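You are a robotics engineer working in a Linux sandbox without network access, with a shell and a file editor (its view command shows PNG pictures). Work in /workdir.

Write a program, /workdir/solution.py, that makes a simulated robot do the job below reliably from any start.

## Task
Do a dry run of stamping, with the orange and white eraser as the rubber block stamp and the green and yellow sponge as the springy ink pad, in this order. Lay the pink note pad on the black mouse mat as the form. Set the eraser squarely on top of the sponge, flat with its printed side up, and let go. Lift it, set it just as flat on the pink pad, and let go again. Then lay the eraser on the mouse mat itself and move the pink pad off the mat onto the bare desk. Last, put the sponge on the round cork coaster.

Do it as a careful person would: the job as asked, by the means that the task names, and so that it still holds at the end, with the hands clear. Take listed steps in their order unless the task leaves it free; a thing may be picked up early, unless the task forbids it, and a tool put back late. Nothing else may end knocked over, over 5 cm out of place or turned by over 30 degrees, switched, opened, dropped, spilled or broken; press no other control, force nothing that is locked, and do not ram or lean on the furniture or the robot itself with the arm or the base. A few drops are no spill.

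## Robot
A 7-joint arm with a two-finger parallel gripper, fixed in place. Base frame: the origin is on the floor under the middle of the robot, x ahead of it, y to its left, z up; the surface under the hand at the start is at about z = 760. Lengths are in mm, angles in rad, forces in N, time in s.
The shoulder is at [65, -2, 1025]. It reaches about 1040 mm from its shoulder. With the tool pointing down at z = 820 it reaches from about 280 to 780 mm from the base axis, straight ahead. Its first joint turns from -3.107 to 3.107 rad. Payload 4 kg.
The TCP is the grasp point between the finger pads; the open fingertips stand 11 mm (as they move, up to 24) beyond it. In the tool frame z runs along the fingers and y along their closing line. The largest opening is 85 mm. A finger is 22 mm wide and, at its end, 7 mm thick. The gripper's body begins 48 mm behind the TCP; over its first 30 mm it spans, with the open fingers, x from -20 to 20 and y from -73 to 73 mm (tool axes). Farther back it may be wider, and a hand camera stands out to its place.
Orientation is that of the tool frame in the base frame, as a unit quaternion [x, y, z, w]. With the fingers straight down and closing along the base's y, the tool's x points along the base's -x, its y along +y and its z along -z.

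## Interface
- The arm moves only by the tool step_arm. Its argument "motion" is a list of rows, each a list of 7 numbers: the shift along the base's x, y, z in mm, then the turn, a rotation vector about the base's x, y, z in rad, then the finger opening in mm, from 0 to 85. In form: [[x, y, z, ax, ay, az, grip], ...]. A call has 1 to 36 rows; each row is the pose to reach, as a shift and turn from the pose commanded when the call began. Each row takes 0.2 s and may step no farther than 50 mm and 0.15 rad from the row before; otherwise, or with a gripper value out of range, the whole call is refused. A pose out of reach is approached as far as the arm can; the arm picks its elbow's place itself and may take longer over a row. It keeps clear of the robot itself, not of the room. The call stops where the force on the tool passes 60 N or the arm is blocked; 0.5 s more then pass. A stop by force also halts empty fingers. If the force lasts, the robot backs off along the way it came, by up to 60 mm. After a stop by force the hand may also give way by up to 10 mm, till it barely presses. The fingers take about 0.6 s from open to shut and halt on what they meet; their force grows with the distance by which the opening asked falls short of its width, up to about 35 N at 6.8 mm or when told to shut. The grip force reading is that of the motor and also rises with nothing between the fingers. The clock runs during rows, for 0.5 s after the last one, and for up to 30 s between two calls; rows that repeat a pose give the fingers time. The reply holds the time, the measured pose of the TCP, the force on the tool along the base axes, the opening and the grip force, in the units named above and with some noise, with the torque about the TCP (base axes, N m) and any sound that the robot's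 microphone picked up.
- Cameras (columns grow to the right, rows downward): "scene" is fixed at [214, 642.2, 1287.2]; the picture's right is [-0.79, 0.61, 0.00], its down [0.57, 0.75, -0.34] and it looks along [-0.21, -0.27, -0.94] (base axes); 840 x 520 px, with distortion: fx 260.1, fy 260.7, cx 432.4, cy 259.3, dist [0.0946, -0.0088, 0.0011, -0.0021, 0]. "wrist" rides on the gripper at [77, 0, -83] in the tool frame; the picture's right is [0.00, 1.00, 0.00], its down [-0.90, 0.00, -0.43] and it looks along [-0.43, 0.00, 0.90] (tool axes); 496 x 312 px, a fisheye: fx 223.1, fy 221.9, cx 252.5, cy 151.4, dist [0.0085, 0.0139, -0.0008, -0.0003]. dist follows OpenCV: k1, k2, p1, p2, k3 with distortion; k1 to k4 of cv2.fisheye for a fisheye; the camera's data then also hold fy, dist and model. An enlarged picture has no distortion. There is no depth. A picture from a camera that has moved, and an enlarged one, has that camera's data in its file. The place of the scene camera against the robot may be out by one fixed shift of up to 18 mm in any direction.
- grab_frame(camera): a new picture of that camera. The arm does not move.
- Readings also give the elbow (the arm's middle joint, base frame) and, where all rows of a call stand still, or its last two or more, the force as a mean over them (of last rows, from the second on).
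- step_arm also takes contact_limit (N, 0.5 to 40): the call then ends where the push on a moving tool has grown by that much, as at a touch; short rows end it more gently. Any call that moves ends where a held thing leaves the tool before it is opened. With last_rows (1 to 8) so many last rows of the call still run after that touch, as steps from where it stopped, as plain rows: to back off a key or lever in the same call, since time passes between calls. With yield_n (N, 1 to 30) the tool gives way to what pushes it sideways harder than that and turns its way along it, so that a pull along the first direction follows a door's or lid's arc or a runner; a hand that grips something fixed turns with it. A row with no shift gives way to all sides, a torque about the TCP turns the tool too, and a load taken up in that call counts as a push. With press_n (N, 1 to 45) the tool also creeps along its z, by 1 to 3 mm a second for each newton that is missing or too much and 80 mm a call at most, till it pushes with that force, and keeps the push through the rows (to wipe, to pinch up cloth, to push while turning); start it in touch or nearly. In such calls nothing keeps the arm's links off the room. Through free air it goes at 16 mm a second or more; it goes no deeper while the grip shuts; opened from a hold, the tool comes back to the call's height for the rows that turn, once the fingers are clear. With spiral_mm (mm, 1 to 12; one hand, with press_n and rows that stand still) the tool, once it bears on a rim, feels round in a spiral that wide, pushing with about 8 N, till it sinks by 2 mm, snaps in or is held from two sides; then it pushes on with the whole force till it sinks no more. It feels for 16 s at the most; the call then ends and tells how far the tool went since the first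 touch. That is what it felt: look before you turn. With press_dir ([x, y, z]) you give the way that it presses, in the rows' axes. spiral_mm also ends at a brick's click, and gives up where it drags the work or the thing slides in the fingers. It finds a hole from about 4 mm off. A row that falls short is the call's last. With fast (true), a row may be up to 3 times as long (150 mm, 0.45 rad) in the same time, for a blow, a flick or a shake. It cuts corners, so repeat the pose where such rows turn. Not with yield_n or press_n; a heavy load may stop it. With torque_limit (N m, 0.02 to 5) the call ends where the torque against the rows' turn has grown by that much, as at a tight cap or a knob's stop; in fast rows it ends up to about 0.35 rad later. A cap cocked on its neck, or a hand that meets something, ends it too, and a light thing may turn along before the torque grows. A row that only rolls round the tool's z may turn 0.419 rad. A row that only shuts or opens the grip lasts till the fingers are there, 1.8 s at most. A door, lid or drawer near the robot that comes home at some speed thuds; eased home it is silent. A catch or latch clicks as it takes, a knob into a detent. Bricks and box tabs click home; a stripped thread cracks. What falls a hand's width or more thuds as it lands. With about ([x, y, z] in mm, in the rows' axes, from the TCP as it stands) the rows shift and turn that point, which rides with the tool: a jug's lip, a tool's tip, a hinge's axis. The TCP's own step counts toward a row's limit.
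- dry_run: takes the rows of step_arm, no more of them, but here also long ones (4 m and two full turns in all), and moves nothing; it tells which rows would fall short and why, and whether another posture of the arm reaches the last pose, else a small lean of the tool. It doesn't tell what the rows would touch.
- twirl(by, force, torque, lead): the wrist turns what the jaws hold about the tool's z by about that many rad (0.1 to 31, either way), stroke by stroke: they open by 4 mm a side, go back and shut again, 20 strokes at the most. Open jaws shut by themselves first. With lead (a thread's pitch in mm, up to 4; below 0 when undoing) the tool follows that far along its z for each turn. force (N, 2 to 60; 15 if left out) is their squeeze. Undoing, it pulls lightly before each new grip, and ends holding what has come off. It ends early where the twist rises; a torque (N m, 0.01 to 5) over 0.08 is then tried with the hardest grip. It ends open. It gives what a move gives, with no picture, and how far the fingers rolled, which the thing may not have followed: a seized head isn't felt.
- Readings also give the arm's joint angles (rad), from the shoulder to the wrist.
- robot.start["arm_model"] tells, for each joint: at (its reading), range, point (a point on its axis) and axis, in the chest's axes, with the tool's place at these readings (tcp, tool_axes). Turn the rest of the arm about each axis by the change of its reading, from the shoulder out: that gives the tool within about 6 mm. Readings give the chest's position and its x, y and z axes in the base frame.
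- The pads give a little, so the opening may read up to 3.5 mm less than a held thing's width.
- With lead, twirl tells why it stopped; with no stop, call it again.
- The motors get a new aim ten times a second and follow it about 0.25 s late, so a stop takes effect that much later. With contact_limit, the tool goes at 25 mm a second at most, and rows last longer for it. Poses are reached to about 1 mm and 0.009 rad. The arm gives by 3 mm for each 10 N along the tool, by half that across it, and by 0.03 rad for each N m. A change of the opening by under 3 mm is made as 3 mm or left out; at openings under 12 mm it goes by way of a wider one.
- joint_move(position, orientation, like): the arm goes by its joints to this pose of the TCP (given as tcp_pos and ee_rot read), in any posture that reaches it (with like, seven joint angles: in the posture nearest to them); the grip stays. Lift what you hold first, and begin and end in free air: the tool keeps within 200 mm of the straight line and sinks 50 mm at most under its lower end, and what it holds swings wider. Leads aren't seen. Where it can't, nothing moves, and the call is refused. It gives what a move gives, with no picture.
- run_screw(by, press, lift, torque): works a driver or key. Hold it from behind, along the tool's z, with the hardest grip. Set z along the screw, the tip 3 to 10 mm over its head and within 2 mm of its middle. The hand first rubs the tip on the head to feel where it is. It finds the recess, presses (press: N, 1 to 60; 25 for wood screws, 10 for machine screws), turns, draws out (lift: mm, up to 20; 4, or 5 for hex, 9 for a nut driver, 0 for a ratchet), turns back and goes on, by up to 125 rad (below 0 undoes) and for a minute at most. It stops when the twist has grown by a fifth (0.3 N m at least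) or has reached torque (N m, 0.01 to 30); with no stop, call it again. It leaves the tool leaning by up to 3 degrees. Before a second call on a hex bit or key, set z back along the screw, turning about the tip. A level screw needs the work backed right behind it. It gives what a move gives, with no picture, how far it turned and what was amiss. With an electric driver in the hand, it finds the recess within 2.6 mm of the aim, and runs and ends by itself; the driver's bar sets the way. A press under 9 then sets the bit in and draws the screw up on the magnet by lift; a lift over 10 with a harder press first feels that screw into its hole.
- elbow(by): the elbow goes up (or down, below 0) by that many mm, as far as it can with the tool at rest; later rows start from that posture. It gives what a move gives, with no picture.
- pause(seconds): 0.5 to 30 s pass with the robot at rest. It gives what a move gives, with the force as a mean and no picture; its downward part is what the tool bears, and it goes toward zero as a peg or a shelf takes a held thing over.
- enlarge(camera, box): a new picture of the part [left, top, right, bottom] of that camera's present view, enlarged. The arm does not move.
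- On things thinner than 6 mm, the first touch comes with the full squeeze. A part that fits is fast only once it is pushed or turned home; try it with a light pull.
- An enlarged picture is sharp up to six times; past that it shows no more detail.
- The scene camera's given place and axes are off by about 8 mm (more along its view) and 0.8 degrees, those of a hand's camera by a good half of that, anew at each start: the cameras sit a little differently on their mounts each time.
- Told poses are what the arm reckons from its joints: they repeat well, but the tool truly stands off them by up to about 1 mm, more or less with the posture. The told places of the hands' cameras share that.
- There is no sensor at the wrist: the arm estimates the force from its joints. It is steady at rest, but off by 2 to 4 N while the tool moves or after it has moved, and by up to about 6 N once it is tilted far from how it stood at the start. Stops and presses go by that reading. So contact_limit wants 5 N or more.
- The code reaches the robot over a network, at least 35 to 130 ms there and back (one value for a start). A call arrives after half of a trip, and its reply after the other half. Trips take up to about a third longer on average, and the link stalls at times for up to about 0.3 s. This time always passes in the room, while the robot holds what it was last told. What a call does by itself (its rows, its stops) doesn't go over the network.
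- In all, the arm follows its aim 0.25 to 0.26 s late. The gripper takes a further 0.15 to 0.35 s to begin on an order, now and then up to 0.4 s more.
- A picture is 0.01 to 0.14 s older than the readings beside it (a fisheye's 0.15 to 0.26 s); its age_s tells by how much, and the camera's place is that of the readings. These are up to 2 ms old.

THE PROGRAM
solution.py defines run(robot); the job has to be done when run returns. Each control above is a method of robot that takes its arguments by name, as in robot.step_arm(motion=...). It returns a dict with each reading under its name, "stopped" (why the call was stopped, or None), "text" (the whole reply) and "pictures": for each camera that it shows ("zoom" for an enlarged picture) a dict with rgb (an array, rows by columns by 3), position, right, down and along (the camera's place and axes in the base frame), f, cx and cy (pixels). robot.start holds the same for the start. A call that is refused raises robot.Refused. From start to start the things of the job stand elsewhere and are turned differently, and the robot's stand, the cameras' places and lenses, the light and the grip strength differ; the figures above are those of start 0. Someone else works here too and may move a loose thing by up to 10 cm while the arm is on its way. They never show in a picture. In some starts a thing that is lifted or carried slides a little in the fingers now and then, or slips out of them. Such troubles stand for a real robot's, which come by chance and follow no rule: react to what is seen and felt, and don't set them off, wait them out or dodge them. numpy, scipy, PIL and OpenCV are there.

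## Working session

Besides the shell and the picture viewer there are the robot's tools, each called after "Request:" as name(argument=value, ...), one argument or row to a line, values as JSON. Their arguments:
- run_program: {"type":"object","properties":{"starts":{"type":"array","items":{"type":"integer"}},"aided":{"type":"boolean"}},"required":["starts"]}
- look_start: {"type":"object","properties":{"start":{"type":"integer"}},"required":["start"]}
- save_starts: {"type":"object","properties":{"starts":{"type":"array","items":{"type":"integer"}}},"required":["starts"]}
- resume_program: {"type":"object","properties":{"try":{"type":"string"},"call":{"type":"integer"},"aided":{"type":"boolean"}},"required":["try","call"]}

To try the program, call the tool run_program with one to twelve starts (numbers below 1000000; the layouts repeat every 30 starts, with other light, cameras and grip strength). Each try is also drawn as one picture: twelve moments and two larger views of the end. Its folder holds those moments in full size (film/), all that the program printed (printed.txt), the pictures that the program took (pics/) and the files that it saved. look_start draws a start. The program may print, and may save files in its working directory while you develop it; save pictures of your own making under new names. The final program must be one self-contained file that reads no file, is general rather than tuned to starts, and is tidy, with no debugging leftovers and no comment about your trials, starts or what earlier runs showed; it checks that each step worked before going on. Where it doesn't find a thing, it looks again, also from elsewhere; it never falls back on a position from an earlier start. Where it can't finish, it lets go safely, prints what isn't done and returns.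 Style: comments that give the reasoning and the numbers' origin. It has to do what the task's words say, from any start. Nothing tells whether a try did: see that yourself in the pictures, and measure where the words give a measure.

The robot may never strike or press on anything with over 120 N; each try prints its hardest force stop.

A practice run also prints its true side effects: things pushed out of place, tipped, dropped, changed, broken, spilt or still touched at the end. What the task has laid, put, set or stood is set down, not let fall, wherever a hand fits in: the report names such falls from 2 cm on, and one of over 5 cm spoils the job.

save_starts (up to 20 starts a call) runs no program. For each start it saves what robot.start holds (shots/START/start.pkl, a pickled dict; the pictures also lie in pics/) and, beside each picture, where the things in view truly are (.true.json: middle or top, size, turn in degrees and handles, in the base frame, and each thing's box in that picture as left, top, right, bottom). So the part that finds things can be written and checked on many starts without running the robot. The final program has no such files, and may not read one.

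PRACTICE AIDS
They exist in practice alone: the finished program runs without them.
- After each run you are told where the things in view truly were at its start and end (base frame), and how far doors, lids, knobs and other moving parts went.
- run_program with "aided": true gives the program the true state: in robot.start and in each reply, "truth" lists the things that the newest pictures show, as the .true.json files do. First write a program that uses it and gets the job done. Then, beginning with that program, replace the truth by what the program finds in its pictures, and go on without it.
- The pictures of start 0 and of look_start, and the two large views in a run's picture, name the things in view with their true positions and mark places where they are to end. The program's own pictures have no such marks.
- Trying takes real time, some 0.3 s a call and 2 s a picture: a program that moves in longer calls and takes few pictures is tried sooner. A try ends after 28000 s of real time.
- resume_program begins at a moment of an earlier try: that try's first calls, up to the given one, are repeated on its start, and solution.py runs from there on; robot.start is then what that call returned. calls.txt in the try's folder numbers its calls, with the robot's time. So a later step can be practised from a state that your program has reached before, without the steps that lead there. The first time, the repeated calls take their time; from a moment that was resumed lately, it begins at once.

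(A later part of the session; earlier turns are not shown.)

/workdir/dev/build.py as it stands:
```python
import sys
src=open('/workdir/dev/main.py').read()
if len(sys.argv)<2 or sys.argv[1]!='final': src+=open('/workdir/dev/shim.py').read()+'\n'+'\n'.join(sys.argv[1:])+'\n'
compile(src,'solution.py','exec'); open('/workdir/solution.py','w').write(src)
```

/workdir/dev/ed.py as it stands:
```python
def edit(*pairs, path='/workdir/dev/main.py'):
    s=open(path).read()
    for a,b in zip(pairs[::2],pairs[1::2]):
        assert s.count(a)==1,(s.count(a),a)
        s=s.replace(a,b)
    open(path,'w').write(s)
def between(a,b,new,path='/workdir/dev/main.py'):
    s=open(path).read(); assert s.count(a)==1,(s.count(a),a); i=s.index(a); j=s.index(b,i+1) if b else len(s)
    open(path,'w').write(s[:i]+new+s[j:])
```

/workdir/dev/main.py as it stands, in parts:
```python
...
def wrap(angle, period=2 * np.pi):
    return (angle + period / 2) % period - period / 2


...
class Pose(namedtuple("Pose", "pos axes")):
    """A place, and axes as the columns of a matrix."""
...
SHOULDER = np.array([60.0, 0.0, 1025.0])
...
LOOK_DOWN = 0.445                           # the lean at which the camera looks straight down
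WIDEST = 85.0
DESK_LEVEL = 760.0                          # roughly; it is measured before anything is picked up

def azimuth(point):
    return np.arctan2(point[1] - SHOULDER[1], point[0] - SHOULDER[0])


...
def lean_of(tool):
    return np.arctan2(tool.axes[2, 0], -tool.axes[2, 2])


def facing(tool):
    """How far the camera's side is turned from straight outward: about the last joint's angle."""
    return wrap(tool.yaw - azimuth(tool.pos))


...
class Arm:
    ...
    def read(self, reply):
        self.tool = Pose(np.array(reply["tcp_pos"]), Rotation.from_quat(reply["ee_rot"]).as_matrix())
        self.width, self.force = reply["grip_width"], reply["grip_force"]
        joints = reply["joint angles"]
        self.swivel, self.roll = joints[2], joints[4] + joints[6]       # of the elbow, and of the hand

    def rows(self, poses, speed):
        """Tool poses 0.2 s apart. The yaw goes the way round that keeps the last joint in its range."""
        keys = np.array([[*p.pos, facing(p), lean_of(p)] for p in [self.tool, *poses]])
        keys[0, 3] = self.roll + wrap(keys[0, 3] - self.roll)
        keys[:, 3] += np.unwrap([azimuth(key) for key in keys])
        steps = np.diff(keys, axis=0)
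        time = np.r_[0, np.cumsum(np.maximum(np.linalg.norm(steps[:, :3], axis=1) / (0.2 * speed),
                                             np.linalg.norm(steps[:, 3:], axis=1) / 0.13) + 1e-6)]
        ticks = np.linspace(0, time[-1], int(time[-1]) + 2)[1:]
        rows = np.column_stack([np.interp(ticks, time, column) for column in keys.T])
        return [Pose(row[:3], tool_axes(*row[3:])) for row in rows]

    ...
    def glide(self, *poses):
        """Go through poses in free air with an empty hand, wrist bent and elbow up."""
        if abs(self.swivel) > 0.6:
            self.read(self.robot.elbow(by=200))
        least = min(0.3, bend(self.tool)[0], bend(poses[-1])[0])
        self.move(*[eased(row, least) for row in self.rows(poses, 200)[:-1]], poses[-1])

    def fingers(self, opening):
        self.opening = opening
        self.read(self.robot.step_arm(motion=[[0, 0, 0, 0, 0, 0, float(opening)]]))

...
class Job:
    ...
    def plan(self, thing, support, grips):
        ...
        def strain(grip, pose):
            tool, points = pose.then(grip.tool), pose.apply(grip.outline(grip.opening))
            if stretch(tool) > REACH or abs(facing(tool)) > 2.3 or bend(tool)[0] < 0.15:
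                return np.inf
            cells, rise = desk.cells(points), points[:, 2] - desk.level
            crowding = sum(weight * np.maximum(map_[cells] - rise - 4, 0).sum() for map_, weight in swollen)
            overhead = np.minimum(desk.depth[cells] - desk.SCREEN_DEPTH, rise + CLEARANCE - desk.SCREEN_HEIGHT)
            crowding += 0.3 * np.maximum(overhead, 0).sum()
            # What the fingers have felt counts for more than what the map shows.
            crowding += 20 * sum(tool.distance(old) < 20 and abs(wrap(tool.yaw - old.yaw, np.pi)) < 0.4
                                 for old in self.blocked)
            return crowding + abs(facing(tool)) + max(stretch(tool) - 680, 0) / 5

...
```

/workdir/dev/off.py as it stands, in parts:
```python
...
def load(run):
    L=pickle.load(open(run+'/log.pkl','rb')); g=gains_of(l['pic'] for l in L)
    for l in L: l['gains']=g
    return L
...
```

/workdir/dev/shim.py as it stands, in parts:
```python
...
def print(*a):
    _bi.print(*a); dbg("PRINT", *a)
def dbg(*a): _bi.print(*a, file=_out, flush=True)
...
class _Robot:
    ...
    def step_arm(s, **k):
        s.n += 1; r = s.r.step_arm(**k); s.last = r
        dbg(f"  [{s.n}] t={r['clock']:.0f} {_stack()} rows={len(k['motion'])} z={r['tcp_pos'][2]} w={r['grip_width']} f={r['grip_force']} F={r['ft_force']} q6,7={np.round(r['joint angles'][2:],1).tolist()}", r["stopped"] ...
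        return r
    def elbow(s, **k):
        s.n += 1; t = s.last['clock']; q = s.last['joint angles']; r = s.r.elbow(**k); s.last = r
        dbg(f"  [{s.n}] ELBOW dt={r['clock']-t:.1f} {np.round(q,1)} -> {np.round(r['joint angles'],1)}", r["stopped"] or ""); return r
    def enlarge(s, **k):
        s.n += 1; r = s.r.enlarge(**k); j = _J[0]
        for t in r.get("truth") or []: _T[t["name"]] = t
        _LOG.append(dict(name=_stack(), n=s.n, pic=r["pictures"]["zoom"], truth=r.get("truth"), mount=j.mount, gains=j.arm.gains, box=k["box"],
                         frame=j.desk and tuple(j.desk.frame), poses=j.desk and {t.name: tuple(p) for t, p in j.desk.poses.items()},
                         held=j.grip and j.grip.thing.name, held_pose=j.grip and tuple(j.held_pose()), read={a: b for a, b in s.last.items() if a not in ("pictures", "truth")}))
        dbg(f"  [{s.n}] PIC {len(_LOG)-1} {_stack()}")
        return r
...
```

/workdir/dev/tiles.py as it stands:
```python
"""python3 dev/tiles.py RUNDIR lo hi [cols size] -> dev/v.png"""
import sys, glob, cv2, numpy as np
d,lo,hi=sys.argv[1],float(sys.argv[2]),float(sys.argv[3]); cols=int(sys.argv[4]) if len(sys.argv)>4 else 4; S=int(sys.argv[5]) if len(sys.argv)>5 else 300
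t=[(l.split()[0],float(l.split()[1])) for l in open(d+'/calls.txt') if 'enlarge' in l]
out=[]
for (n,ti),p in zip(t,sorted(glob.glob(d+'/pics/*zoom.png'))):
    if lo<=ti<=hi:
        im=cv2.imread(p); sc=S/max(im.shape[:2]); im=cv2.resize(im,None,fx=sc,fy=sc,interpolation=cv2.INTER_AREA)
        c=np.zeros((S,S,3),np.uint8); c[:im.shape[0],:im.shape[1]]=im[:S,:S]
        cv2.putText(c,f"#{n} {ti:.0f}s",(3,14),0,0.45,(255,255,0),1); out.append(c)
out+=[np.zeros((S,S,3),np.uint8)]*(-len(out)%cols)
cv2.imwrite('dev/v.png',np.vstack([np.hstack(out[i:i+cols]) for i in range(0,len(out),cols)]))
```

```bash
cd /workdir; cut -c1-260 runs/028_start155/out.txt | grep -v "rows=" | head -40
```

```text
[2.175, -0.75, 1.419, 1.59, 0.744, 1.658, 2.412] [459.6, -13.9, 1059.9] [0.0, 1.0, 0.0, 0.001] {'at': [2.17485, -0.74962, 1.4193, 1.58999, 0.74334, 1.65841, 2.41274], 'range': [[-3.05433, 3.05433], [-2.19911, 2.19911], [-3.05433, 3.05433], [0.03491, 2.53073], 
      q [2.52, -0.28, 2.46, 1.66, 0.18, 1.27, -1.63] [459.5, -13.6, 1030.4] yaw -1.53 | 
      q [2.88, -0.11, 2.97, 1.84, 0.02, 1.2, -3.05] [399.9, -12.0, 1020.0] yaw -3.14 | 
  [3] ELBOW dt=0.9 [ 2.9 -0.1  3.   1.8  0.   1.2 -3.1] -> [ 2.9 -0.1  3.   1.8  0.   1.2 -3.1] 
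      q [2.98, 0.18, 3.08, 2.2, -0.04, 0.68, 0.06] [400.4, 0.0, 1020.0] yaw -0.06 | robot's body; short by 0.0 mm and 0.07 rad) joints allow a turn about the tool's z of: [0.0, -2.967] chest position: [0.0, -0.3, 1024.8] chest axes: [[1.0, 0.0, 0.0], [0.0, 1.0
  [5] PIC 0 survey/sight_pad
  [6] ELBOW dt=1.1 [ 3.   0.2  3.1  2.2 -0.   0.7  0.1] -> [ 3.   0.2  3.1  2.2 -0.   0.7  0.1] 
      q [2.79, 0.3, 2.49, 2.23, -0.47, 0.78, 0.6] [331.7, 203.1, 1020.3] yaw 0.64 | 
  [8] PIC 1 survey/sight_pad
  [9] ELBOW dt=1.6 [ 2.8  0.3  2.5  2.2 -0.5  0.8  0.6] -> [ 3.   0.3  2.6  2.2 -0.4  0.7  0.5] 
      q [2.64, 0.26, 2.04, 2.21, -0.1, 0.64, -0.35] [341.6, 221.0, 996.9] yaw 0.22 | obot's body; short by 4.0 mm and 0.052 rad) joints allow a turn about the tool's z of: [0.0, -3.665] chest position: [0.0, -0.3, 1024.8] chest axes: [[1.0, 0.0, 0.0], [0.0, 1.
PRINT Mishap: the arm fell short of its aim
      q [2.87, 0.3, 2.3, 2.19, -0.09, 0.73, -0.32] [326.8, 210.3, 1019.3] yaw 0.22 | 
  [12] ELBOW dt=1.3 [ 2.9  0.3  2.3  2.2 -0.1  0.7 -0.3] -> [ 3.   0.2  2.4  2.2  0.   0.7 -0.4] 
      q [3.08, 0.21, 2.83, 2.22, -0.23, 0.7, 0.34] [366.8, 147.9, 1020.0] yaw 0.45 | 
  [14] PIC 2 survey/sight_pad
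  [15] ELBOW dt=1.3 [ 3.1  0.2  2.8  2.2 -0.2  0.7  0.3] -> [ 3.1  0.2  2.8  2.2 -0.2  0.7  0.3] 
      q [2.96, 0.27, 2.61, 2.23, -0.39, 0.73, 0.51] [332.4, 202.2, 1020.0] yaw 0.64 | 
  [17] PIC 3 survey/sight_pad
  [18] ELBOW dt=1.2 [ 3.   0.3  2.6  2.2 -0.4  0.7  0.5] -> [ 3.   0.3  2.6  2.2 -0.4  0.7  0.5] 
      q [2.65, 0.24, 2.03, 2.21, -0.05, 0.63, -0.41] [341.9, 222.2, 995.9] yaw 0.21 | obot's body; short by 4.0 mm and 0.052 rad) joints allow a turn about the tool's z of: [0.0, -3.665] chest position: [0.0, -0.3, 1024.8] chest axes: [[1.0, 0.0, 0.0], [0.0, 1
PRINT Mishap: the arm fell short of its aim
PRINT Stopped: gave up after 2 attempts
PRINT Not done: note pad onto mouse mat, eraser onto sponge, eraser onto note pad, eraser onto mouse mat, note pad onto bare desk, sponge onto coaster
```

```bash
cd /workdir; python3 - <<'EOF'
import pickle
print(pickle.load(open('/workdir/shots/0/start.pkl','rb'))['arm_model']['range'])
EOF
```

```text
[[-3.05433, 3.05433], [-2.19911, 2.19911], [-3.05433, 3.05433], [0.03491, 2.53073], [-3.05433, 3.05433], [-2.04204, 2.04204], [-3.05433, 3.05433]]
```

Request:
save_starts(
  starts=[1000,1001,1002,1003,1004,1005,1006,1007,1008,1009,1010,1011,1012,1013,1014,1015,1016,1017,1018,1019],
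)

```text
shots/1000: start.pkl, pics/000_scene.true.json, pics/000_wrist.true.json
shots/1001: start.pkl, pics/000_scene.true.json, pics/000_wrist.true.json
shots/1002: start.pkl, pics/000_scene.true.json, pics/000_wrist.true.json
shots/1003: start.pkl, pics/000_scene.true.json, pics/000_wrist.true.json
shots/1004: start.pkl, pics/000_scene.true.json, pics/000_wrist.true.json
shots/1005: start.pkl, pics/000_scene.true.json, pics/000_wrist.true.json
shots/1006: start.pkl, pics/000_scene.true.json, pics/000_wrist.true.json
shots/1007: start.pkl, pics/000_scene.true.json, pics/000_wrist.true.json
shots/1008: start.pkl, pics/000_scene.true.json, pics/000_wrist.true.json
shots/1009: start.pkl, pics/000_scene.true.json, pics/000_wrist.true.json
shots/1010: start.pkl, pics/000_scene.true.json, pics/000_wrist.true.json
shots/1011: start.pkl, pics/000_scene.true.json, pics/000_wrist.true.json
shots/1012: start.pkl, pics/000_scene.true.json, pics/000_wrist.true.json
shots/1013: start.pkl, pics/000_scene.true.json, pics/000_wrist.true.json
shots/1014: start.pkl, pics/000_scene.true.json, pics/000_wrist.true.json
shots/1015: start.pkl, pics/000_scene.true.json, pics/000_wrist.true.json
shots/1016: start.pkl, pics/000_scene.true.json, pics/000_wrist.true.json
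shots/1017: start.pkl, pics/000_scene.true.json, pics/000_wrist.true.json
shots/1018: start.pkl, pics/000_scene.true.json, pics/000_wrist.true.json
shots/1019: start.pkl, pics/000_scene.true.json, pics/000_wrist.true.json
```

Request:
save_starts(
  starts=[1020,1021,1022,1023,1024,1025,1026,1027,1028,1029,1030,1031,1032,1033,1034,1035,1036,1037,1038,1039],
)

```text
shots/1020: start.pkl, pics/000_scene.true.json, pics/000_wrist.true.json
shots/1021: start.pkl, pics/000_scene.true.json, pics/000_wrist.true.json
shots/1022: start.pkl, pics/000_scene.true.json, pics/000_wrist.true.json
shots/1023: start.pkl, pics/000_scene.true.json, pics/000_wrist.true.json
shots/1024: start.pkl, pics/000_scene.true.json, pics/000_wrist.true.json
shots/1025: start.pkl, pics/000_scene.true.json, pics/000_wrist.true.json
shots/1026: start.pkl, pics/000_scene.true.json, pics/000_wrist.true.json
shots/1027: start.pkl, pics/000_scene.true.json, pics/000_wrist.true.json
shots/1028: start.pkl, pics/000_scene.true.json, pics/000_wrist.true.json
shots/1029: start.pkl, pics/000_scene.true.json, pics/000_wrist.true.json
shots/1030: start.pkl, pics/000_scene.true.json, pics/000_wrist.true.json
shots/1031: start.pkl, pics/000_scene.true.json, pics/000_wrist.true.json
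shots/1032: start.pkl, pics/000_scene.true.json, pics/000_wrist.true.json
shots/1033: start.pkl, pics/000_scene.true.json, pics/000_wrist.true.json
shots/1034: start.pkl, pics/000_scene.true.json, pics/000_wrist.true.json
shots/1035: start.pkl, pics/000_scene.true.json, pics/000_wrist.true.json
shots/1036: start.pkl, pics/000_scene.true.json, pics/000_wrist.true.json
shots/1037: start.pkl, pics/000_scene.true.json, pics/000_wrist.true.json
shots/1038: start.pkl, pics/000_scene.true.json, pics/000_wrist.true.json
shots/1039: start.pkl, pics/000_scene.true.json, pics/000_wrist.true.json
```

Request:
save_starts(
  starts=[1040,1041,1042,1043,1044,1045,1046,1047,1048,1049,1050,1051,1052,1053,1054,1055,1056,1057,1058,1059],
)

```text
shots/1040: start.pkl, pics/000_scene.true.json, pics/000_wrist.true.json
shots/1041: start.pkl, pics/000_scene.true.json, pics/000_wrist.true.json
shots/1042: start.pkl, pics/000_scene.true.json, pics/000_wrist.true.json
shots/1043: start.pkl, pics/000_scene.true.json, pics/000_wrist.true.json
shots/1044: start.pkl, pics/000_scene.true.json, pics/000_wrist.true.json
shots/1045: start.pkl, pics/000_scene.true.json, pics/000_wrist.true.json
shots/1046: start.pkl, pics/000_scene.true.json, pics/000_wrist.true.json
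shots/1047: start.pkl, pics/000_scene.true.json, pics/000_wrist.true.json
shots/1048: start.pkl, pics/000_scene.true.json, pics/000_wrist.true.json
shots/1049: start.pkl, pics/000_scene.true.json, pics/000_wrist.true.json
shots/1050: start.pkl, pics/000_scene.true.json, pics/000_wrist.true.json
shots/1051: start.pkl, pics/000_scene.true.json, pics/000_wrist.true.json
shots/1052: start.pkl, pics/000_scene.true.json, pics/000_wrist.true.json
shots/1053: start.pkl, pics/000_scene.true.json, pics/000_wrist.true.json
shots/1054: start.pkl, pics/000_scene.true.json, pics/000_wrist.true.json
shots/1055: start.pkl, pics/000_scene.true.json, pics/000_wrist.true.json
shots/1056: start.pkl, pics/000_scene.true.json, pics/000_wrist.true.json
shots/1057: start.pkl, pics/000_scene.true.json, pics/000_wrist.true.json
shots/1058: start.pkl, pics/000_scene.true.json, pics/000_wrist.true.json
shots/1059: start.pkl, pics/000_scene.true.json, pics/000_wrist.true.json
```

Request:
save_starts(
  starts=[1060,1061,1062,1063,1064,1065,1066,1067,1068,1069,1070,1071,1072,1073,1074,1075,1076,1077,1078,1079],
)

```text
shots/1060: start.pkl, pics/000_scene.true.json, pics/000_wrist.true.json
shots/1061: start.pkl, pics/000_scene.true.json, pics/000_wrist.true.json
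shots/1062: start.pkl, pics/000_scene.true.json, pics/000_wrist.true.json
shots/1063: start.pkl, pics/000_scene.true.json, pics/000_wrist.true.json
shots/1064: start.pkl, pics/000_scene.true.json, pics/000_wrist.true.json
shots/1065: start.pkl, pics/000_scene.true.json, pics/000_wrist.true.json
shots/1066: start.pkl, pics/000_scene.true.json, pics/000_wrist.true.json
shots/1067: start.pkl, pics/000_scene.true.json, pics/000_wrist.true.json
shots/1068: start.pkl, pics/000_scene.true.json, pics/000_wrist.true.json
shots/1069: start.pkl, pics/000_scene.true.json, pics/000_wrist.true.json
shots/1070: start.pkl, pics/000_scene.true.json, pics/000_wrist.true.json
shots/1071: start.pkl, pics/000_scene.true.json, pics/000_wrist.true.json
shots/1072: start.pkl, pics/000_scene.true.json, pics/000_wrist.true.json
shots/1073: start.pkl, pics/000_scene.true.json, pics/000_wrist.true.json
shots/1074: start.pkl, pics/000_scene.true.json, pics/000_wrist.true.json
shots/1075: start.pkl, pics/000_scene.true.json, pics/000_wrist.true.json
shots/1076: start.pkl, pics/000_scene.true.json, pics/000_wrist.true.json
shots/1077: start.pkl, pics/000_scene.true.json, pics/000_wrist.true.json
shots/1078: start.pkl, pics/000_scene.true.json, pics/000_wrist.true.json
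shots/1079: start.pkl, pics/000_scene.true.json, pics/000_wrist.true.json
```

Request:
save_starts(
  starts=[1080,1081,1082,1083,1084,1085,1086,1087,1088,1089,1090,1091,1092,1093,1094,1095,1096,1097,1098,1099],
)

```text
shots/1080: start.pkl, pics/000_scene.true.json, pics/000_wrist.true.json
shots/1081: start.pkl, pics/000_scene.true.json, pics/000_wrist.true.json
shots/1082: start.pkl, pics/000_scene.true.json, pics/000_wrist.true.json
shots/1083: start.pkl, pics/000_scene.true.json, pics/000_wrist.true.json
shots/1084: start.pkl, pics/000_scene.true.json, pics/000_wrist.true.json
shots/1085: start.pkl, pics/000_scene.true.json, pics/000_wrist.true.json
shots/1086: start.pkl, pics/000_scene.true.json, pics/000_wrist.true.json
shots/1087: start.pkl, pics/000_scene.true.json, pics/000_wrist.true.json
shots/1088: start.pkl, pics/000_scene.true.json, pics/000_wrist.true.json
shots/1089: start.pkl, pics/000_scene.true.json, pics/000_wrist.true.json
shots/1090: start.pkl, pics/000_scene.true.json, pics/000_wrist.true.json
shots/1091: start.pkl, pics/000_scene.true.json, pics/000_wrist.true.json
shots/1092: start.pkl, pics/000_scene.true.json, pics/000_wrist.true.json
shots/1093: start.pkl, pics/000_scene.true.json, pics/000_wrist.true.json
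shots/1094: start.pkl, pics/000_scene.true.json, pics/000_wrist.true.json
shots/1095: start.pkl, pics/000_scene.true.json, pics/000_wrist.true.json
shots/1096: start.pkl, pics/000_scene.true.json, pics/000_wrist.true.json
shots/1097: start.pkl, pics/000_scene.true.json, pics/000_wrist.true.json
shots/1098: start.pkl, pics/000_scene.true.json, pics/000_wrist.true.json
shots/1099: start.pkl, pics/000_scene.true.json, pics/000_wrist.true.json
```

```bash
cd /workdir; cat > dev/t26.py <<'EOF'
import pickle,numpy as np,sys,glob
sys.path.insert(0,'/workdir/dev')
from main import *
A=[]
for d in sorted(glob.glob('/workdir/shots/1???')):
    st=pickle.load(open(d+'/start.pkl','rb')); t=Pose(np.array(st['tcp_pos']),Rotation.from_quat(st['ee_rot']).as_matrix()); q=st['joint angles']
    A.append([*t.pos,azimuth(t.pos),np.linalg.norm((t.pos-SHOULDER)[:2]),t.yaw%(2*np.pi),lean_of(t)])
    if abs(q[2])>1.1 or azimuth(t.pos)<0.05 or azimuth(t.pos)>1.75 or q[5]<0 or abs(q[4])>0.7: print(d[-4:],t.pos.round(),'az %.2f facing %.2f roll %.2f'%(azimuth(t.pos),facing(t),q[4]+q[6]),np.round(q,1))
np.set_printoptions(precision=2,suppress=True); print(len(A),np.min(A,0),np.max(A,0))
EOF
python3 dev/t26.py
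```

```text
1008 [510.  43. 974.] az 0.09 facing 3.05 roll 3.12 [-0.6  0.7 -1.2  1.6  0.7  1.4  2.4]
1022 [ 440.  135. 1061.] az 0.34 facing 2.80 roll 2.81 [-0.4  0.4 -1.1  1.5  0.4  1.4  2.4]
1023 [518.  29. 974.] az 0.06 facing 3.08 roll 3.17 [-0.6  0.7 -1.3  1.5  0.7  1.4  2.4]
1024 [ 448.  100. 1052.] az 0.25 facing 2.89 roll 2.89 [-0.5  0.4 -1.1  1.6  0.4  1.4  2.5]
1027 [ -91.  425. 1051.] az 1.91 facing 1.23 roll 1.25 [ 1.5  0.4 -0.6  1.4  0.2  1.4  1. ]
1045 [ 452.   86. 1055.] az 0.22 facing 2.92 roll 2.92 [-0.6  0.4 -1.1  1.5  0.4  1.4  2.5]
1046 [543.   8. 999.] az 0.02 facing 3.13 roll 3.21 [-0.5  0.6 -0.9  1.4  0.5  1.4  2.7]
1052 [ 484.   67. 1038.] az 0.16 facing 2.98 roll 3.01 [-0.5  0.5 -1.1  1.5  0.5  1.4  2.5]
1056 [ -29.  375. 1059.] az 1.80 facing 1.34 roll 1.34 [ 1.5  0.2 -0.4  1.6  0.1  1.3  1.3]
1087 [ -35.  374. 1072.] az 1.82 facing 1.32 roll 1.32 [ 1.5  0.2 -0.4  1.6  0.1  1.4  1.2]
1091 [ -30.  375. 1054.] az 1.81 facing 1.34 roll 1.33 [ 1.5  0.2 -0.4  1.6  0.1  1.3  1.3]
1095 [ 454.   72. 1031.] az 0.18 facing 2.96 roll 2.96 [-0.6  0.4 -1.1  1.6  0.4  1.4  2.6]
100 [-91.1    7.7  971.1    0.02 364.64   3.14  -0.  ] [ 543.    476.3  1079.2     1.91  506.58    3.15    0.  ]
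```

```bash
cd /workdir; cat > /tmp/e4.py <<'EOF'
import sys; sys.path.insert(0,'/workdir/dev')
from ed import *
edit('''        keys[0, 3] = self.roll + wrap(keys[0, 3] - self.roll)
''','''        # Near half a turn, only the joints tell which way round the hand is wound.
        wound = np.r_[True, np.abs(keys[1:, 3]) > WIDEST_ROLL + 0.3]
        keys[wound, 3] = self.roll + wrap(keys[wound, 3] - self.roll)
''',
'''            self.read(self.robot.elbow(by=200))
''','''            self.read(self.robot.elbow(by=200))
        # The same posture can be had with the first and third joints both half round, close to their limits.
        if abs(self.swivel) > 2 and abs(self.roll) < WIDEST_ROLL:
            self.read(self.robot.joint_move(position=self.tool.pos.tolist(),
                                            orientation=Rotation.from_matrix(self.tool.axes).as_quat().tolist(),
                                            like=[float(azimuth(self.tool.pos)), 0, 0, 2, 0, 1, self.roll]))
''',
'''WIDEST = 85.0
''','''WIDEST = 85.0                               # opening of the fingers
WIDEST_ROLL = 2.3                           # of the hand at work; the last joint's limit is 3.05
''',
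'abs(facing(tool)) > 2.3 or','abs(facing(tool)) > WIDEST_ROLL or')
s=open('/workdir/dev/shim.py').read()
s=s.replace('''    def enlarge(s, **k):''','''    def joint_move(s, **k):
        s.n += 1; t = s.last['clock']; q = s.last['joint angles']; r = s.r.joint_move(**k); s.last = r
        dbg(f"  [{s.n}] JOINT_MOVE dt={r['clock']-t:.1f} {np.round(q,1)} -> {np.round(r['joint angles'],1)}", r["stopped"] or ""); return r
    def enlarge(s, **k):''').replace("q6,7={np.round(r['joint angles'][2:],1).tolist()}","q={np.round(r['joint angles'],1).tolist()}")
open('/workdir/dev/shim.py','w').write(s)
EOF
python3 /tmp/e4.py; python3 dev/build.py 'STEPS=[]'; python3 dev/tiles.py runs/027_start156 70 175 6 250
```

```text
(no output)
```

Request:
run_program(
  starts=[155,9,1023,1027],
  aided=true,
)

```text
start 155: the program ran to its end; ended at 47 s after 23 calls; force stops 0; side effects: none; picture: runs/034_start155/film.png
truly, at the start (base frame, mm): sticky notes middle [385.0, 244.0, 765.0], turned -45.0 degrees; mouse mat middle [646.0, 162.0, 761.0], turned -46.0 degrees; eraser middle [282.0, 323.0, 766.0], turned -158.0 degrees; sponge middle [735.0, 170.0, 779.0]; plywood desk top [636.0, 354.0, 760.0], turned -45.0 degrees; coaster middle [216.0, 716.0, 763.0], turned -136.0 degrees; computer mouse middle [568.0, 188.0, 783.0], turned -45.0 degrees; right mouse button middle [600.0, 203.0, 789.0], slid to -0.0 (shut 0.0, open 1.0); left mouse button middle [577.0, 223.0, 789.0], slid to -0.0 (shut 0.0, open 1.0); number pad enter key middle [475.0, 260.0, 786.0], slid to -0.0 (shut 0.0, open 4.0); number pad dot key middle [455.0, 266.0, 785.0], slid to -0.0 (shut 0.0, open 4.0); number pad three key middle [469.0, 280.0, 786.0], slid to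 -0.0 (shut 0.0, open 4.0); number pad zero key middle [435.0, 286.0, 785.0], slid to -0.0 (shut 0.0, open 4.0); number pad plus key middle [502.0, 287.0, 788.0], slid to -0.0 (shut 0.0, open 4.0); number pad two key middle [455.0, 293.0, 786.0], slid to -0.0 (shut 0.0, open 4.0); number pad six key middle [482.0, 293.0, 787.0], slid to -0.0 (shut 0.0, open 4.0)
truly, at the end (base frame, mm): sticky notes middle [385.0, 244.0, 765.0], turned -45.0 degrees; mouse mat middle [646.0, 162.0, 761.0], turned -46.0 degrees; eraser middle [282.0, 323.0, 766.0], turned -158.0 degrees; sponge middle [735.0, 170.0, 779.0]; plywood desk top [636.0, 354.0, 760.0], turned -45.0 degrees; coaster middle [216.0, 716.0, 763.0], turned -136.0 degrees; number pad zero key middle [435.0, 286.0, 785.0], slid to -0.0 (shut 0.0, open 4.0); right key middle [411.0, 310.0, 785.0], slid to -0.0 (shut 0.0, open 4.0); number pad dot key middle [455.0, 266.0, 785.0], slid to -0.0 (shut 0.0, open 4.0); down key middle [397.0, 323.0, 785.0], slid to -0.0 (shut 0.0, open 4.0); number pad one key middle [441.0, 306.0, 786.0], slid to -0.0 (shut 0.0, open 4.0); number pad two key middle [455.0, 293.0, 786.0], slid to -0.0 (shut 0.0, open 4.0); left key middle [384.0, 336.0, 785.0], slid to -0.0 (shut 0.0, open 4.0); number pad enter key middle [475.0, 260.0, 786.0], slid to -0.0 (shut 0.0, open 4.0); number pad three key middle [469.0, 280.0, 786.0], slid to -0.0 (shut 0.0, open 4.0); up key middle [411.0, 336.0, 786.0], slid to -0.0 (shut 0.0, open 4.0)
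truly, parts that move: right mouse button slides from 0 (shut) to 1 (open) mm: -0 at the start, -0 to -0 on the way, -0 at the end; left mouse button slides from 0 (shut) to 1 (open) mm: -0 at the start, -0 to -0 on the way, -0 at the end; number pad enter key slides from 0 (shut) to 4 (open) mm: -0 at the start, -0 to -0 on the way, -0 at the end; number pad dot key slides from 0 (shut) to 4 (open) mm: -0 at the start, -0 to -0 on the way, -0 at the end; number pad three key slides from 0 (shut) to 4 (open) mm: -0 at the start, -0 to -0 on the way, -0 at the end; number pad zero key slides from 0 (shut) to 4 (open) mm: -0 at the start, -0 to -0 on the way, -0 at the end; number pad plus key slides from 0 (shut) to 4 (open) mm: -0 at the start, -0 to -0 on the way, -0 at the end; number pad two key slides from 0 (shut) to 4 (open) mm: -0 at the start, -0 to -0 on the way, -0 at the end
Done.

start 9: the program ran to its end; ended at 55 s after 25 calls; force stops 0; side effects: none; picture: runs/034_start9/film.png
truly, at the start (base frame, mm): sticky notes middle [291.0, 320.0, 765.0], turned -50.0 degrees; mouse mat middle [575.0, 233.0, 761.0], turned -46.0 degrees; eraser middle [207.0, 404.0, 766.0], turned 140.0 degrees; sponge middle [665.0, 241.0, 779.0]; plywood desk top [566.0, 424.0, 760.0], turned -45.0 degrees; coaster middle [60.0, 675.0, 763.0], turned -45.0 degrees; intake fan middle [831.0, -31.0, 865.0], turned to -0.0 degrees (shut 0.0, open 360.0); computer glass door middle [799.0, 190.0, 996.0], turned to 0.0 degrees (shut 0.0, open 48.0); computer mouse middle [498.0, 259.0, 783.0], turned -45.0 degrees; right mouse button middle [529.0, 274.0, 789.0], slid to -0.0 (shut 0.0, open 1.0); scroll wheel middle [518.0, 284.0, 786.0],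 turned to -0.0 degrees (shut 0.0, open 360.0); left mouse button middle [507.0, 294.0, 789.0], slid to -0.0 (shut 0.0, open 1.0); processor fan middle [921.0, 150.0, 1070.0], turned to 0.0 degrees (shut 0.0, open 360.0); dust filter tray middle [859.0, 125.0, 775.0], slid to 0.0 (shut 0.0, open 190.0); desktop computer middle [897.0, 99.0, 982.0], turned -45.0 degrees; number pad enter key middle [405.0, 330.0, 786.0], slid to -0.0 (shut 0.0, open 4.0)
truly, at the end (base frame, mm): sticky notes middle [291.0, 320.0, 765.0], turned -50.0 degrees; mouse mat middle [575.0, 233.0, 761.0], turned -46.0 degrees; eraser middle [207.0, 404.0, 766.0], turned 140.0 degrees; sponge middle [665.0, 241.0, 779.0]; plywood desk top [566.0, 424.0, 760.0], turned -45.0 degrees; coaster middle [60.0, 675.0, 763.0], turned -45.0 degrees; right key middle [340.0, 380.0, 785.0], slid to -0.0 (shut 0.0, open 4.0); number pad zero key middle [364.0, 357.0, 785.0], slid to -0.0 (shut 0.0, open 4.0); down key middle [327.0, 394.0, 785.0], slid to -0.0 (shut 0.0, open 4.0); left key middle [313.0, 407.0, 785.0], slid to -0.0 (shut 0.0, open 4.0); number pad dot key middle [384.0, 337.0, 785.0], slid to -0.0 (shut 0.0, open 4.0); number pad one key middle [371.0, 377.0, 786.0], slid to -0.0 (shut 0.0, open 4.0); up key middle [340.0, 407.0, 786.0], slid to -0.0 (shut 0.0, open 4.0); number pad two key middle [384.0, 364.0, 786.0], slid to -0.0 (shut 0.0, open 4.0); second ctrl key middle [294.0, 425.0, 785.0], slid to -0.0 (shut 0.0, open 4.0); number pad three key middle [398.0, 350.0, 786.0], slid to -0.0 (shut 0.0, open 4.0)
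truly, parts that move: intake fan turns from 0 (shut) to 360 (open) degrees: -0 at the start, -0 to -0 on the way, -0 at the end; computer glass door turns from 0 (shut) to 48 (open) degrees: 0 at the start, 0 to 0 on the way, 0 at the end; right mouse button slides from 0 (shut) to 1 (open) mm: -0 at the start, -0 to -0 on the way, -0 at the end; scroll wheel turns from 0 (shut) to 360 (open) degrees: -0 at the start, -0 to -0 on the way, -0 at the end; left mouse button slides from 0 (shut) to 1 (open) mm: -0 at the start, -0 to -0 on the way, -0 at the end; processor fan turns from 0 (shut) to 360 (open) degrees: 0 at the start, 0 to 0 on the way, 0 at the end; dust filter tray slides from 0 (shut) to 190 (open) mm: 0 at the start, 0 to 0 on the way, 0 at the end; number pad enter key slides from 0 (shut) to 4 (open) mm: -0 at the start, -0 to -0 on the way, -0 at the end
Done.

start 1023: the program ran to its end; ended at 49 s after 24 calls; force stops 0; side effects: none; picture: runs/034_start1023/film.png
truly, at the start (base frame, mm): sticky notes middle [350.0, 350.0, 765.0], turned -45.0 degrees; mouse mat middle [611.0, 268.0, 761.0], turned -46.0 degrees; eraser middle [198.0, 481.0, 766.0], turned -75.0 degrees; sponge middle [700.0, 276.0, 779.0]; plywood desk top [601.0, 460.0, 760.0], turned -45.0 degrees; coaster middle [103.0, 750.0, 763.0], turned -48.0 degrees; computer mouse middle [533.0, 294.0, 783.0], turned -45.0 degrees; right mouse button middle [565.0, 309.0, 789.0], slid to -0.0 (shut 0.0, open 1.0); scroll wheel middle [553.0, 319.0, 786.0], turned to -0.0 degrees (shut 0.0, open 360.0); left mouse button middle [542.0, 329.0, 789.0], slid to -0.0 (shut 0.0, open 1.0); intake fan middle [866.0, 4.0, 865.0], turned to -0.0 degrees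 (shut 0.0, open 360.0); computer glass door middle [834.0, 225.0, 996.0], turned to 0.0 degrees (shut 0.0, open 48.0); number pad enter key middle [440.0, 366.0, 786.0], slid to -0.0 (shut 0.0, open 4.0); number pad dot key middle [420.0, 372.0, 785.0], slid to -0.0 (shut 0.0, open 4.0); number pad plus key middle [467.0, 393.0, 788.0], slid to -0.0 (shut 0.0, open 4.0); number pad three key middle [433.0, 386.0, 786.0], slid to -0.0 (shut 0.0, open 4.0)
truly, at the end (base frame, mm): sticky notes middle [350.0, 350.0, 765.0], turned -45.0 degrees; mouse mat middle [611.0, 268.0, 761.0], turned -46.0 degrees; eraser middle [198.0, 481.0, 766.0], turned -75.0 degrees; sponge middle [700.0, 276.0, 779.0]; plywood desk top [601.0, 460.0, 760.0], turned -45.0 degrees; coaster middle [103.0, 750.0, 763.0], turned -48.0 degrees; number pad zero key middle [399.0, 392.0, 785.0], slid to -0.0 (shut 0.0, open 4.0); right key middle [376.0, 416.0, 785.0], slid to -0.0 (shut 0.0, open 4.0); number pad dot key middle [420.0, 372.0, 785.0], slid to -0.0 (shut 0.0, open 4.0); down key middle [362.0, 429.0, 785.0], slid to -0.0 (shut 0.0, open 4.0); number pad one key middle [406.0, 412.0, 786.0], slid to -0.0 (shut 0.0, open 4.0); number pad two key middle [420.0, 399.0, 786.0], slid to -0.0 (shut 0.0, open 4.0); left key middle [348.0, 442.0, 785.0], slid to -0.0 (shut 0.0, open 4.0); number pad enter key middle [440.0, 366.0, 786.0], slid to -0.0 (shut 0.0, open 4.0); number pad three key middle [433.0, 386.0, 786.0], slid to -0.0 (shut 0.0, open 4.0); up key middle [375.0, 442.0, 786.0], slid to -0.0 (shut 0.0, open 4.0)
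truly, parts that move: right mouse button slides from 0 (shut) to 1 (open) mm: -0 at the start, -0 to -0 on the way, -0 at the end; scroll wheel turns from 0 (shut) to 360 (open) degrees: -0 at the start, -0 to -0 on the way, -0 at the end; left mouse button slides from 0 (shut) to 1 (open) mm: -0 at the start, -0 to -0 on the way, -0 at the end; intake fan turns from 0 (shut) to 360 (open) degrees: -0 at the start, -0 to -0 on the way, -0 at the end; computer glass door turns from 0 (shut) to 48 (open) degrees: 0 at the start, 0 to 0 on the way, 0 at the end; number pad enter key slides from 0 (shut) to 4 (open) mm: -0 at the start, -0 to -0 on the way, -0 at the end; number pad dot key slides from 0 (shut) to 4 (open) mm: -0 at the start, -0 to -0 on the way, -0 at the end; number pad plus key slides from 0 (shut) to 4 (open) mm: -0 at the start, -0 to -0 on the way, -0 at the end
Done.

start 1027: the program ran to its end; ended at 44 s after 22 calls; force stops 0; side effects: none; picture: runs/034_start1027/film.png
truly, at the start (base frame, mm): sticky notes middle [279.0, 421.0, 765.0], turned -45.0 degrees; mouse mat middle [540.0, 339.0, 761.0], turned -46.0 degrees; eraser middle [41.0, 655.0, 766.0], turned -130.0 degrees; sponge middle [629.0, 347.0, 779.0]; plywood desk top [530.0, 531.0, 760.0], turned -45.0 degrees; coaster middle [60.0, 839.0, 763.0], turned 64.0 degrees; space key middle [157.0, 631.0, 785.0], slid to -0.0 (shut 0.0, open 4.0); alt key middle [106.0, 681.0, 785.0], slid to -0.0 (shut 0.0, open 4.0); sys key middle [89.0, 698.0, 785.0], slid to -0.0 (shut 0.0, open 4.0); ctrl key middle [72.0, 715.0, 785.0], slid to -0.0 (shut 0.0, open 4.0); second alt key middle [208.0, 581.0, 785.0], slid to -0.0 (shut 0.0, open 4.0); c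 key middle [141.0, 673.0, 786.0], slid to -0.0 (shut 0.0, open 4.0); v key middle [155.0, 660.0, 786.0], slid to -0.0 (shut 0.0, open 4.0); x key middle [128.0, 687.0, 786.0], slid to -0.0 (shut 0.0, open 4.0); b key middle [169.0, 647.0, 786.0], slid to -0.0 (shut 0.0, open 4.0); z key middle [114.0, 700.0, 786.0], slid to -0.0 (shut 0.0, open 4.0)
truly, at the end (base frame, mm): sticky notes middle [279.0, 421.0, 765.0], turned -45.0 degrees; mouse mat middle [540.0, 339.0, 761.0], turned -46.0 degrees; eraser middle [41.0, 655.0, 766.0], turned -130.0 degrees; sponge middle [629.0, 347.0, 779.0]; plywood desk top [530.0, 531.0, 760.0], turned -45.0 degrees; coaster middle [60.0, 839.0, 763.0], turned 64.0 degrees; number pad zero key middle [329.0, 463.0, 785.0], slid to -0.0 (shut 0.0, open 4.0); right key middle [305.0, 486.0, 785.0], slid to -0.0 (shut 0.0, open 4.0); number pad dot key middle [349.0, 443.0, 785.0], slid to -0.0 (shut 0.0, open 4.0); down key middle [291.0, 500.0, 785.0], slid to -0.0 (shut 0.0, open 4.0); number pad one key middle [335.0, 483.0, 786.0], slid to -0.0 (shut 0.0, open 4.0); number pad two key middle [349.0, 470.0, 786.0], slid to -0.0 (shut 0.0, open 4.0); left key middle [278.0, 513.0, 785.0], slid to -0.0 (shut 0.0, open 4.0); number pad enter key middle [369.0, 436.0, 786.0], slid to -0.0 (shut 0.0, open 4.0); number pad three key middle [362.0, 456.0, 786.0], slid to -0.0 (shut 0.0, open 4.0); up key middle [305.0, 513.0, 786.0], slid to -0.0 (shut 0.0, open 4.0)
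truly, parts that move: space key slides from 0 (shut) to 4 (open) mm: -0 at the start, -0 to -0 on the way, -0 at the end; alt key slides from 0 (shut) to 4 (open) mm: -0 at the start, -0 to -0 on the way, -0 at the end; sys key slides from 0 (shut) to 4 (open) mm: -0 at the start, -0 to -0 on the way, -0 at the end; ctrl key slides from 0 (shut) to 4 (open) mm: -0 at the start, -0 to -0 on the way, -0 at the end; second alt key slides from 0 (shut) to 4 (open) mm: -0 at the start, -0 to -0 on the way, -0 at the end; c key slides from 0 (shut) to 4 (open) mm: -0 at the start, -0 to -0 on the way, -0 at the end; v key slides from 0 (shut) to 4 (open) mm: -0 at the start, -0 to -0 on the way, -0 at the end; x key slides from 0 (shut) to 4 (open) mm: -0 at the start, -0 to -0 on the way, -0 at the end
Done.
```

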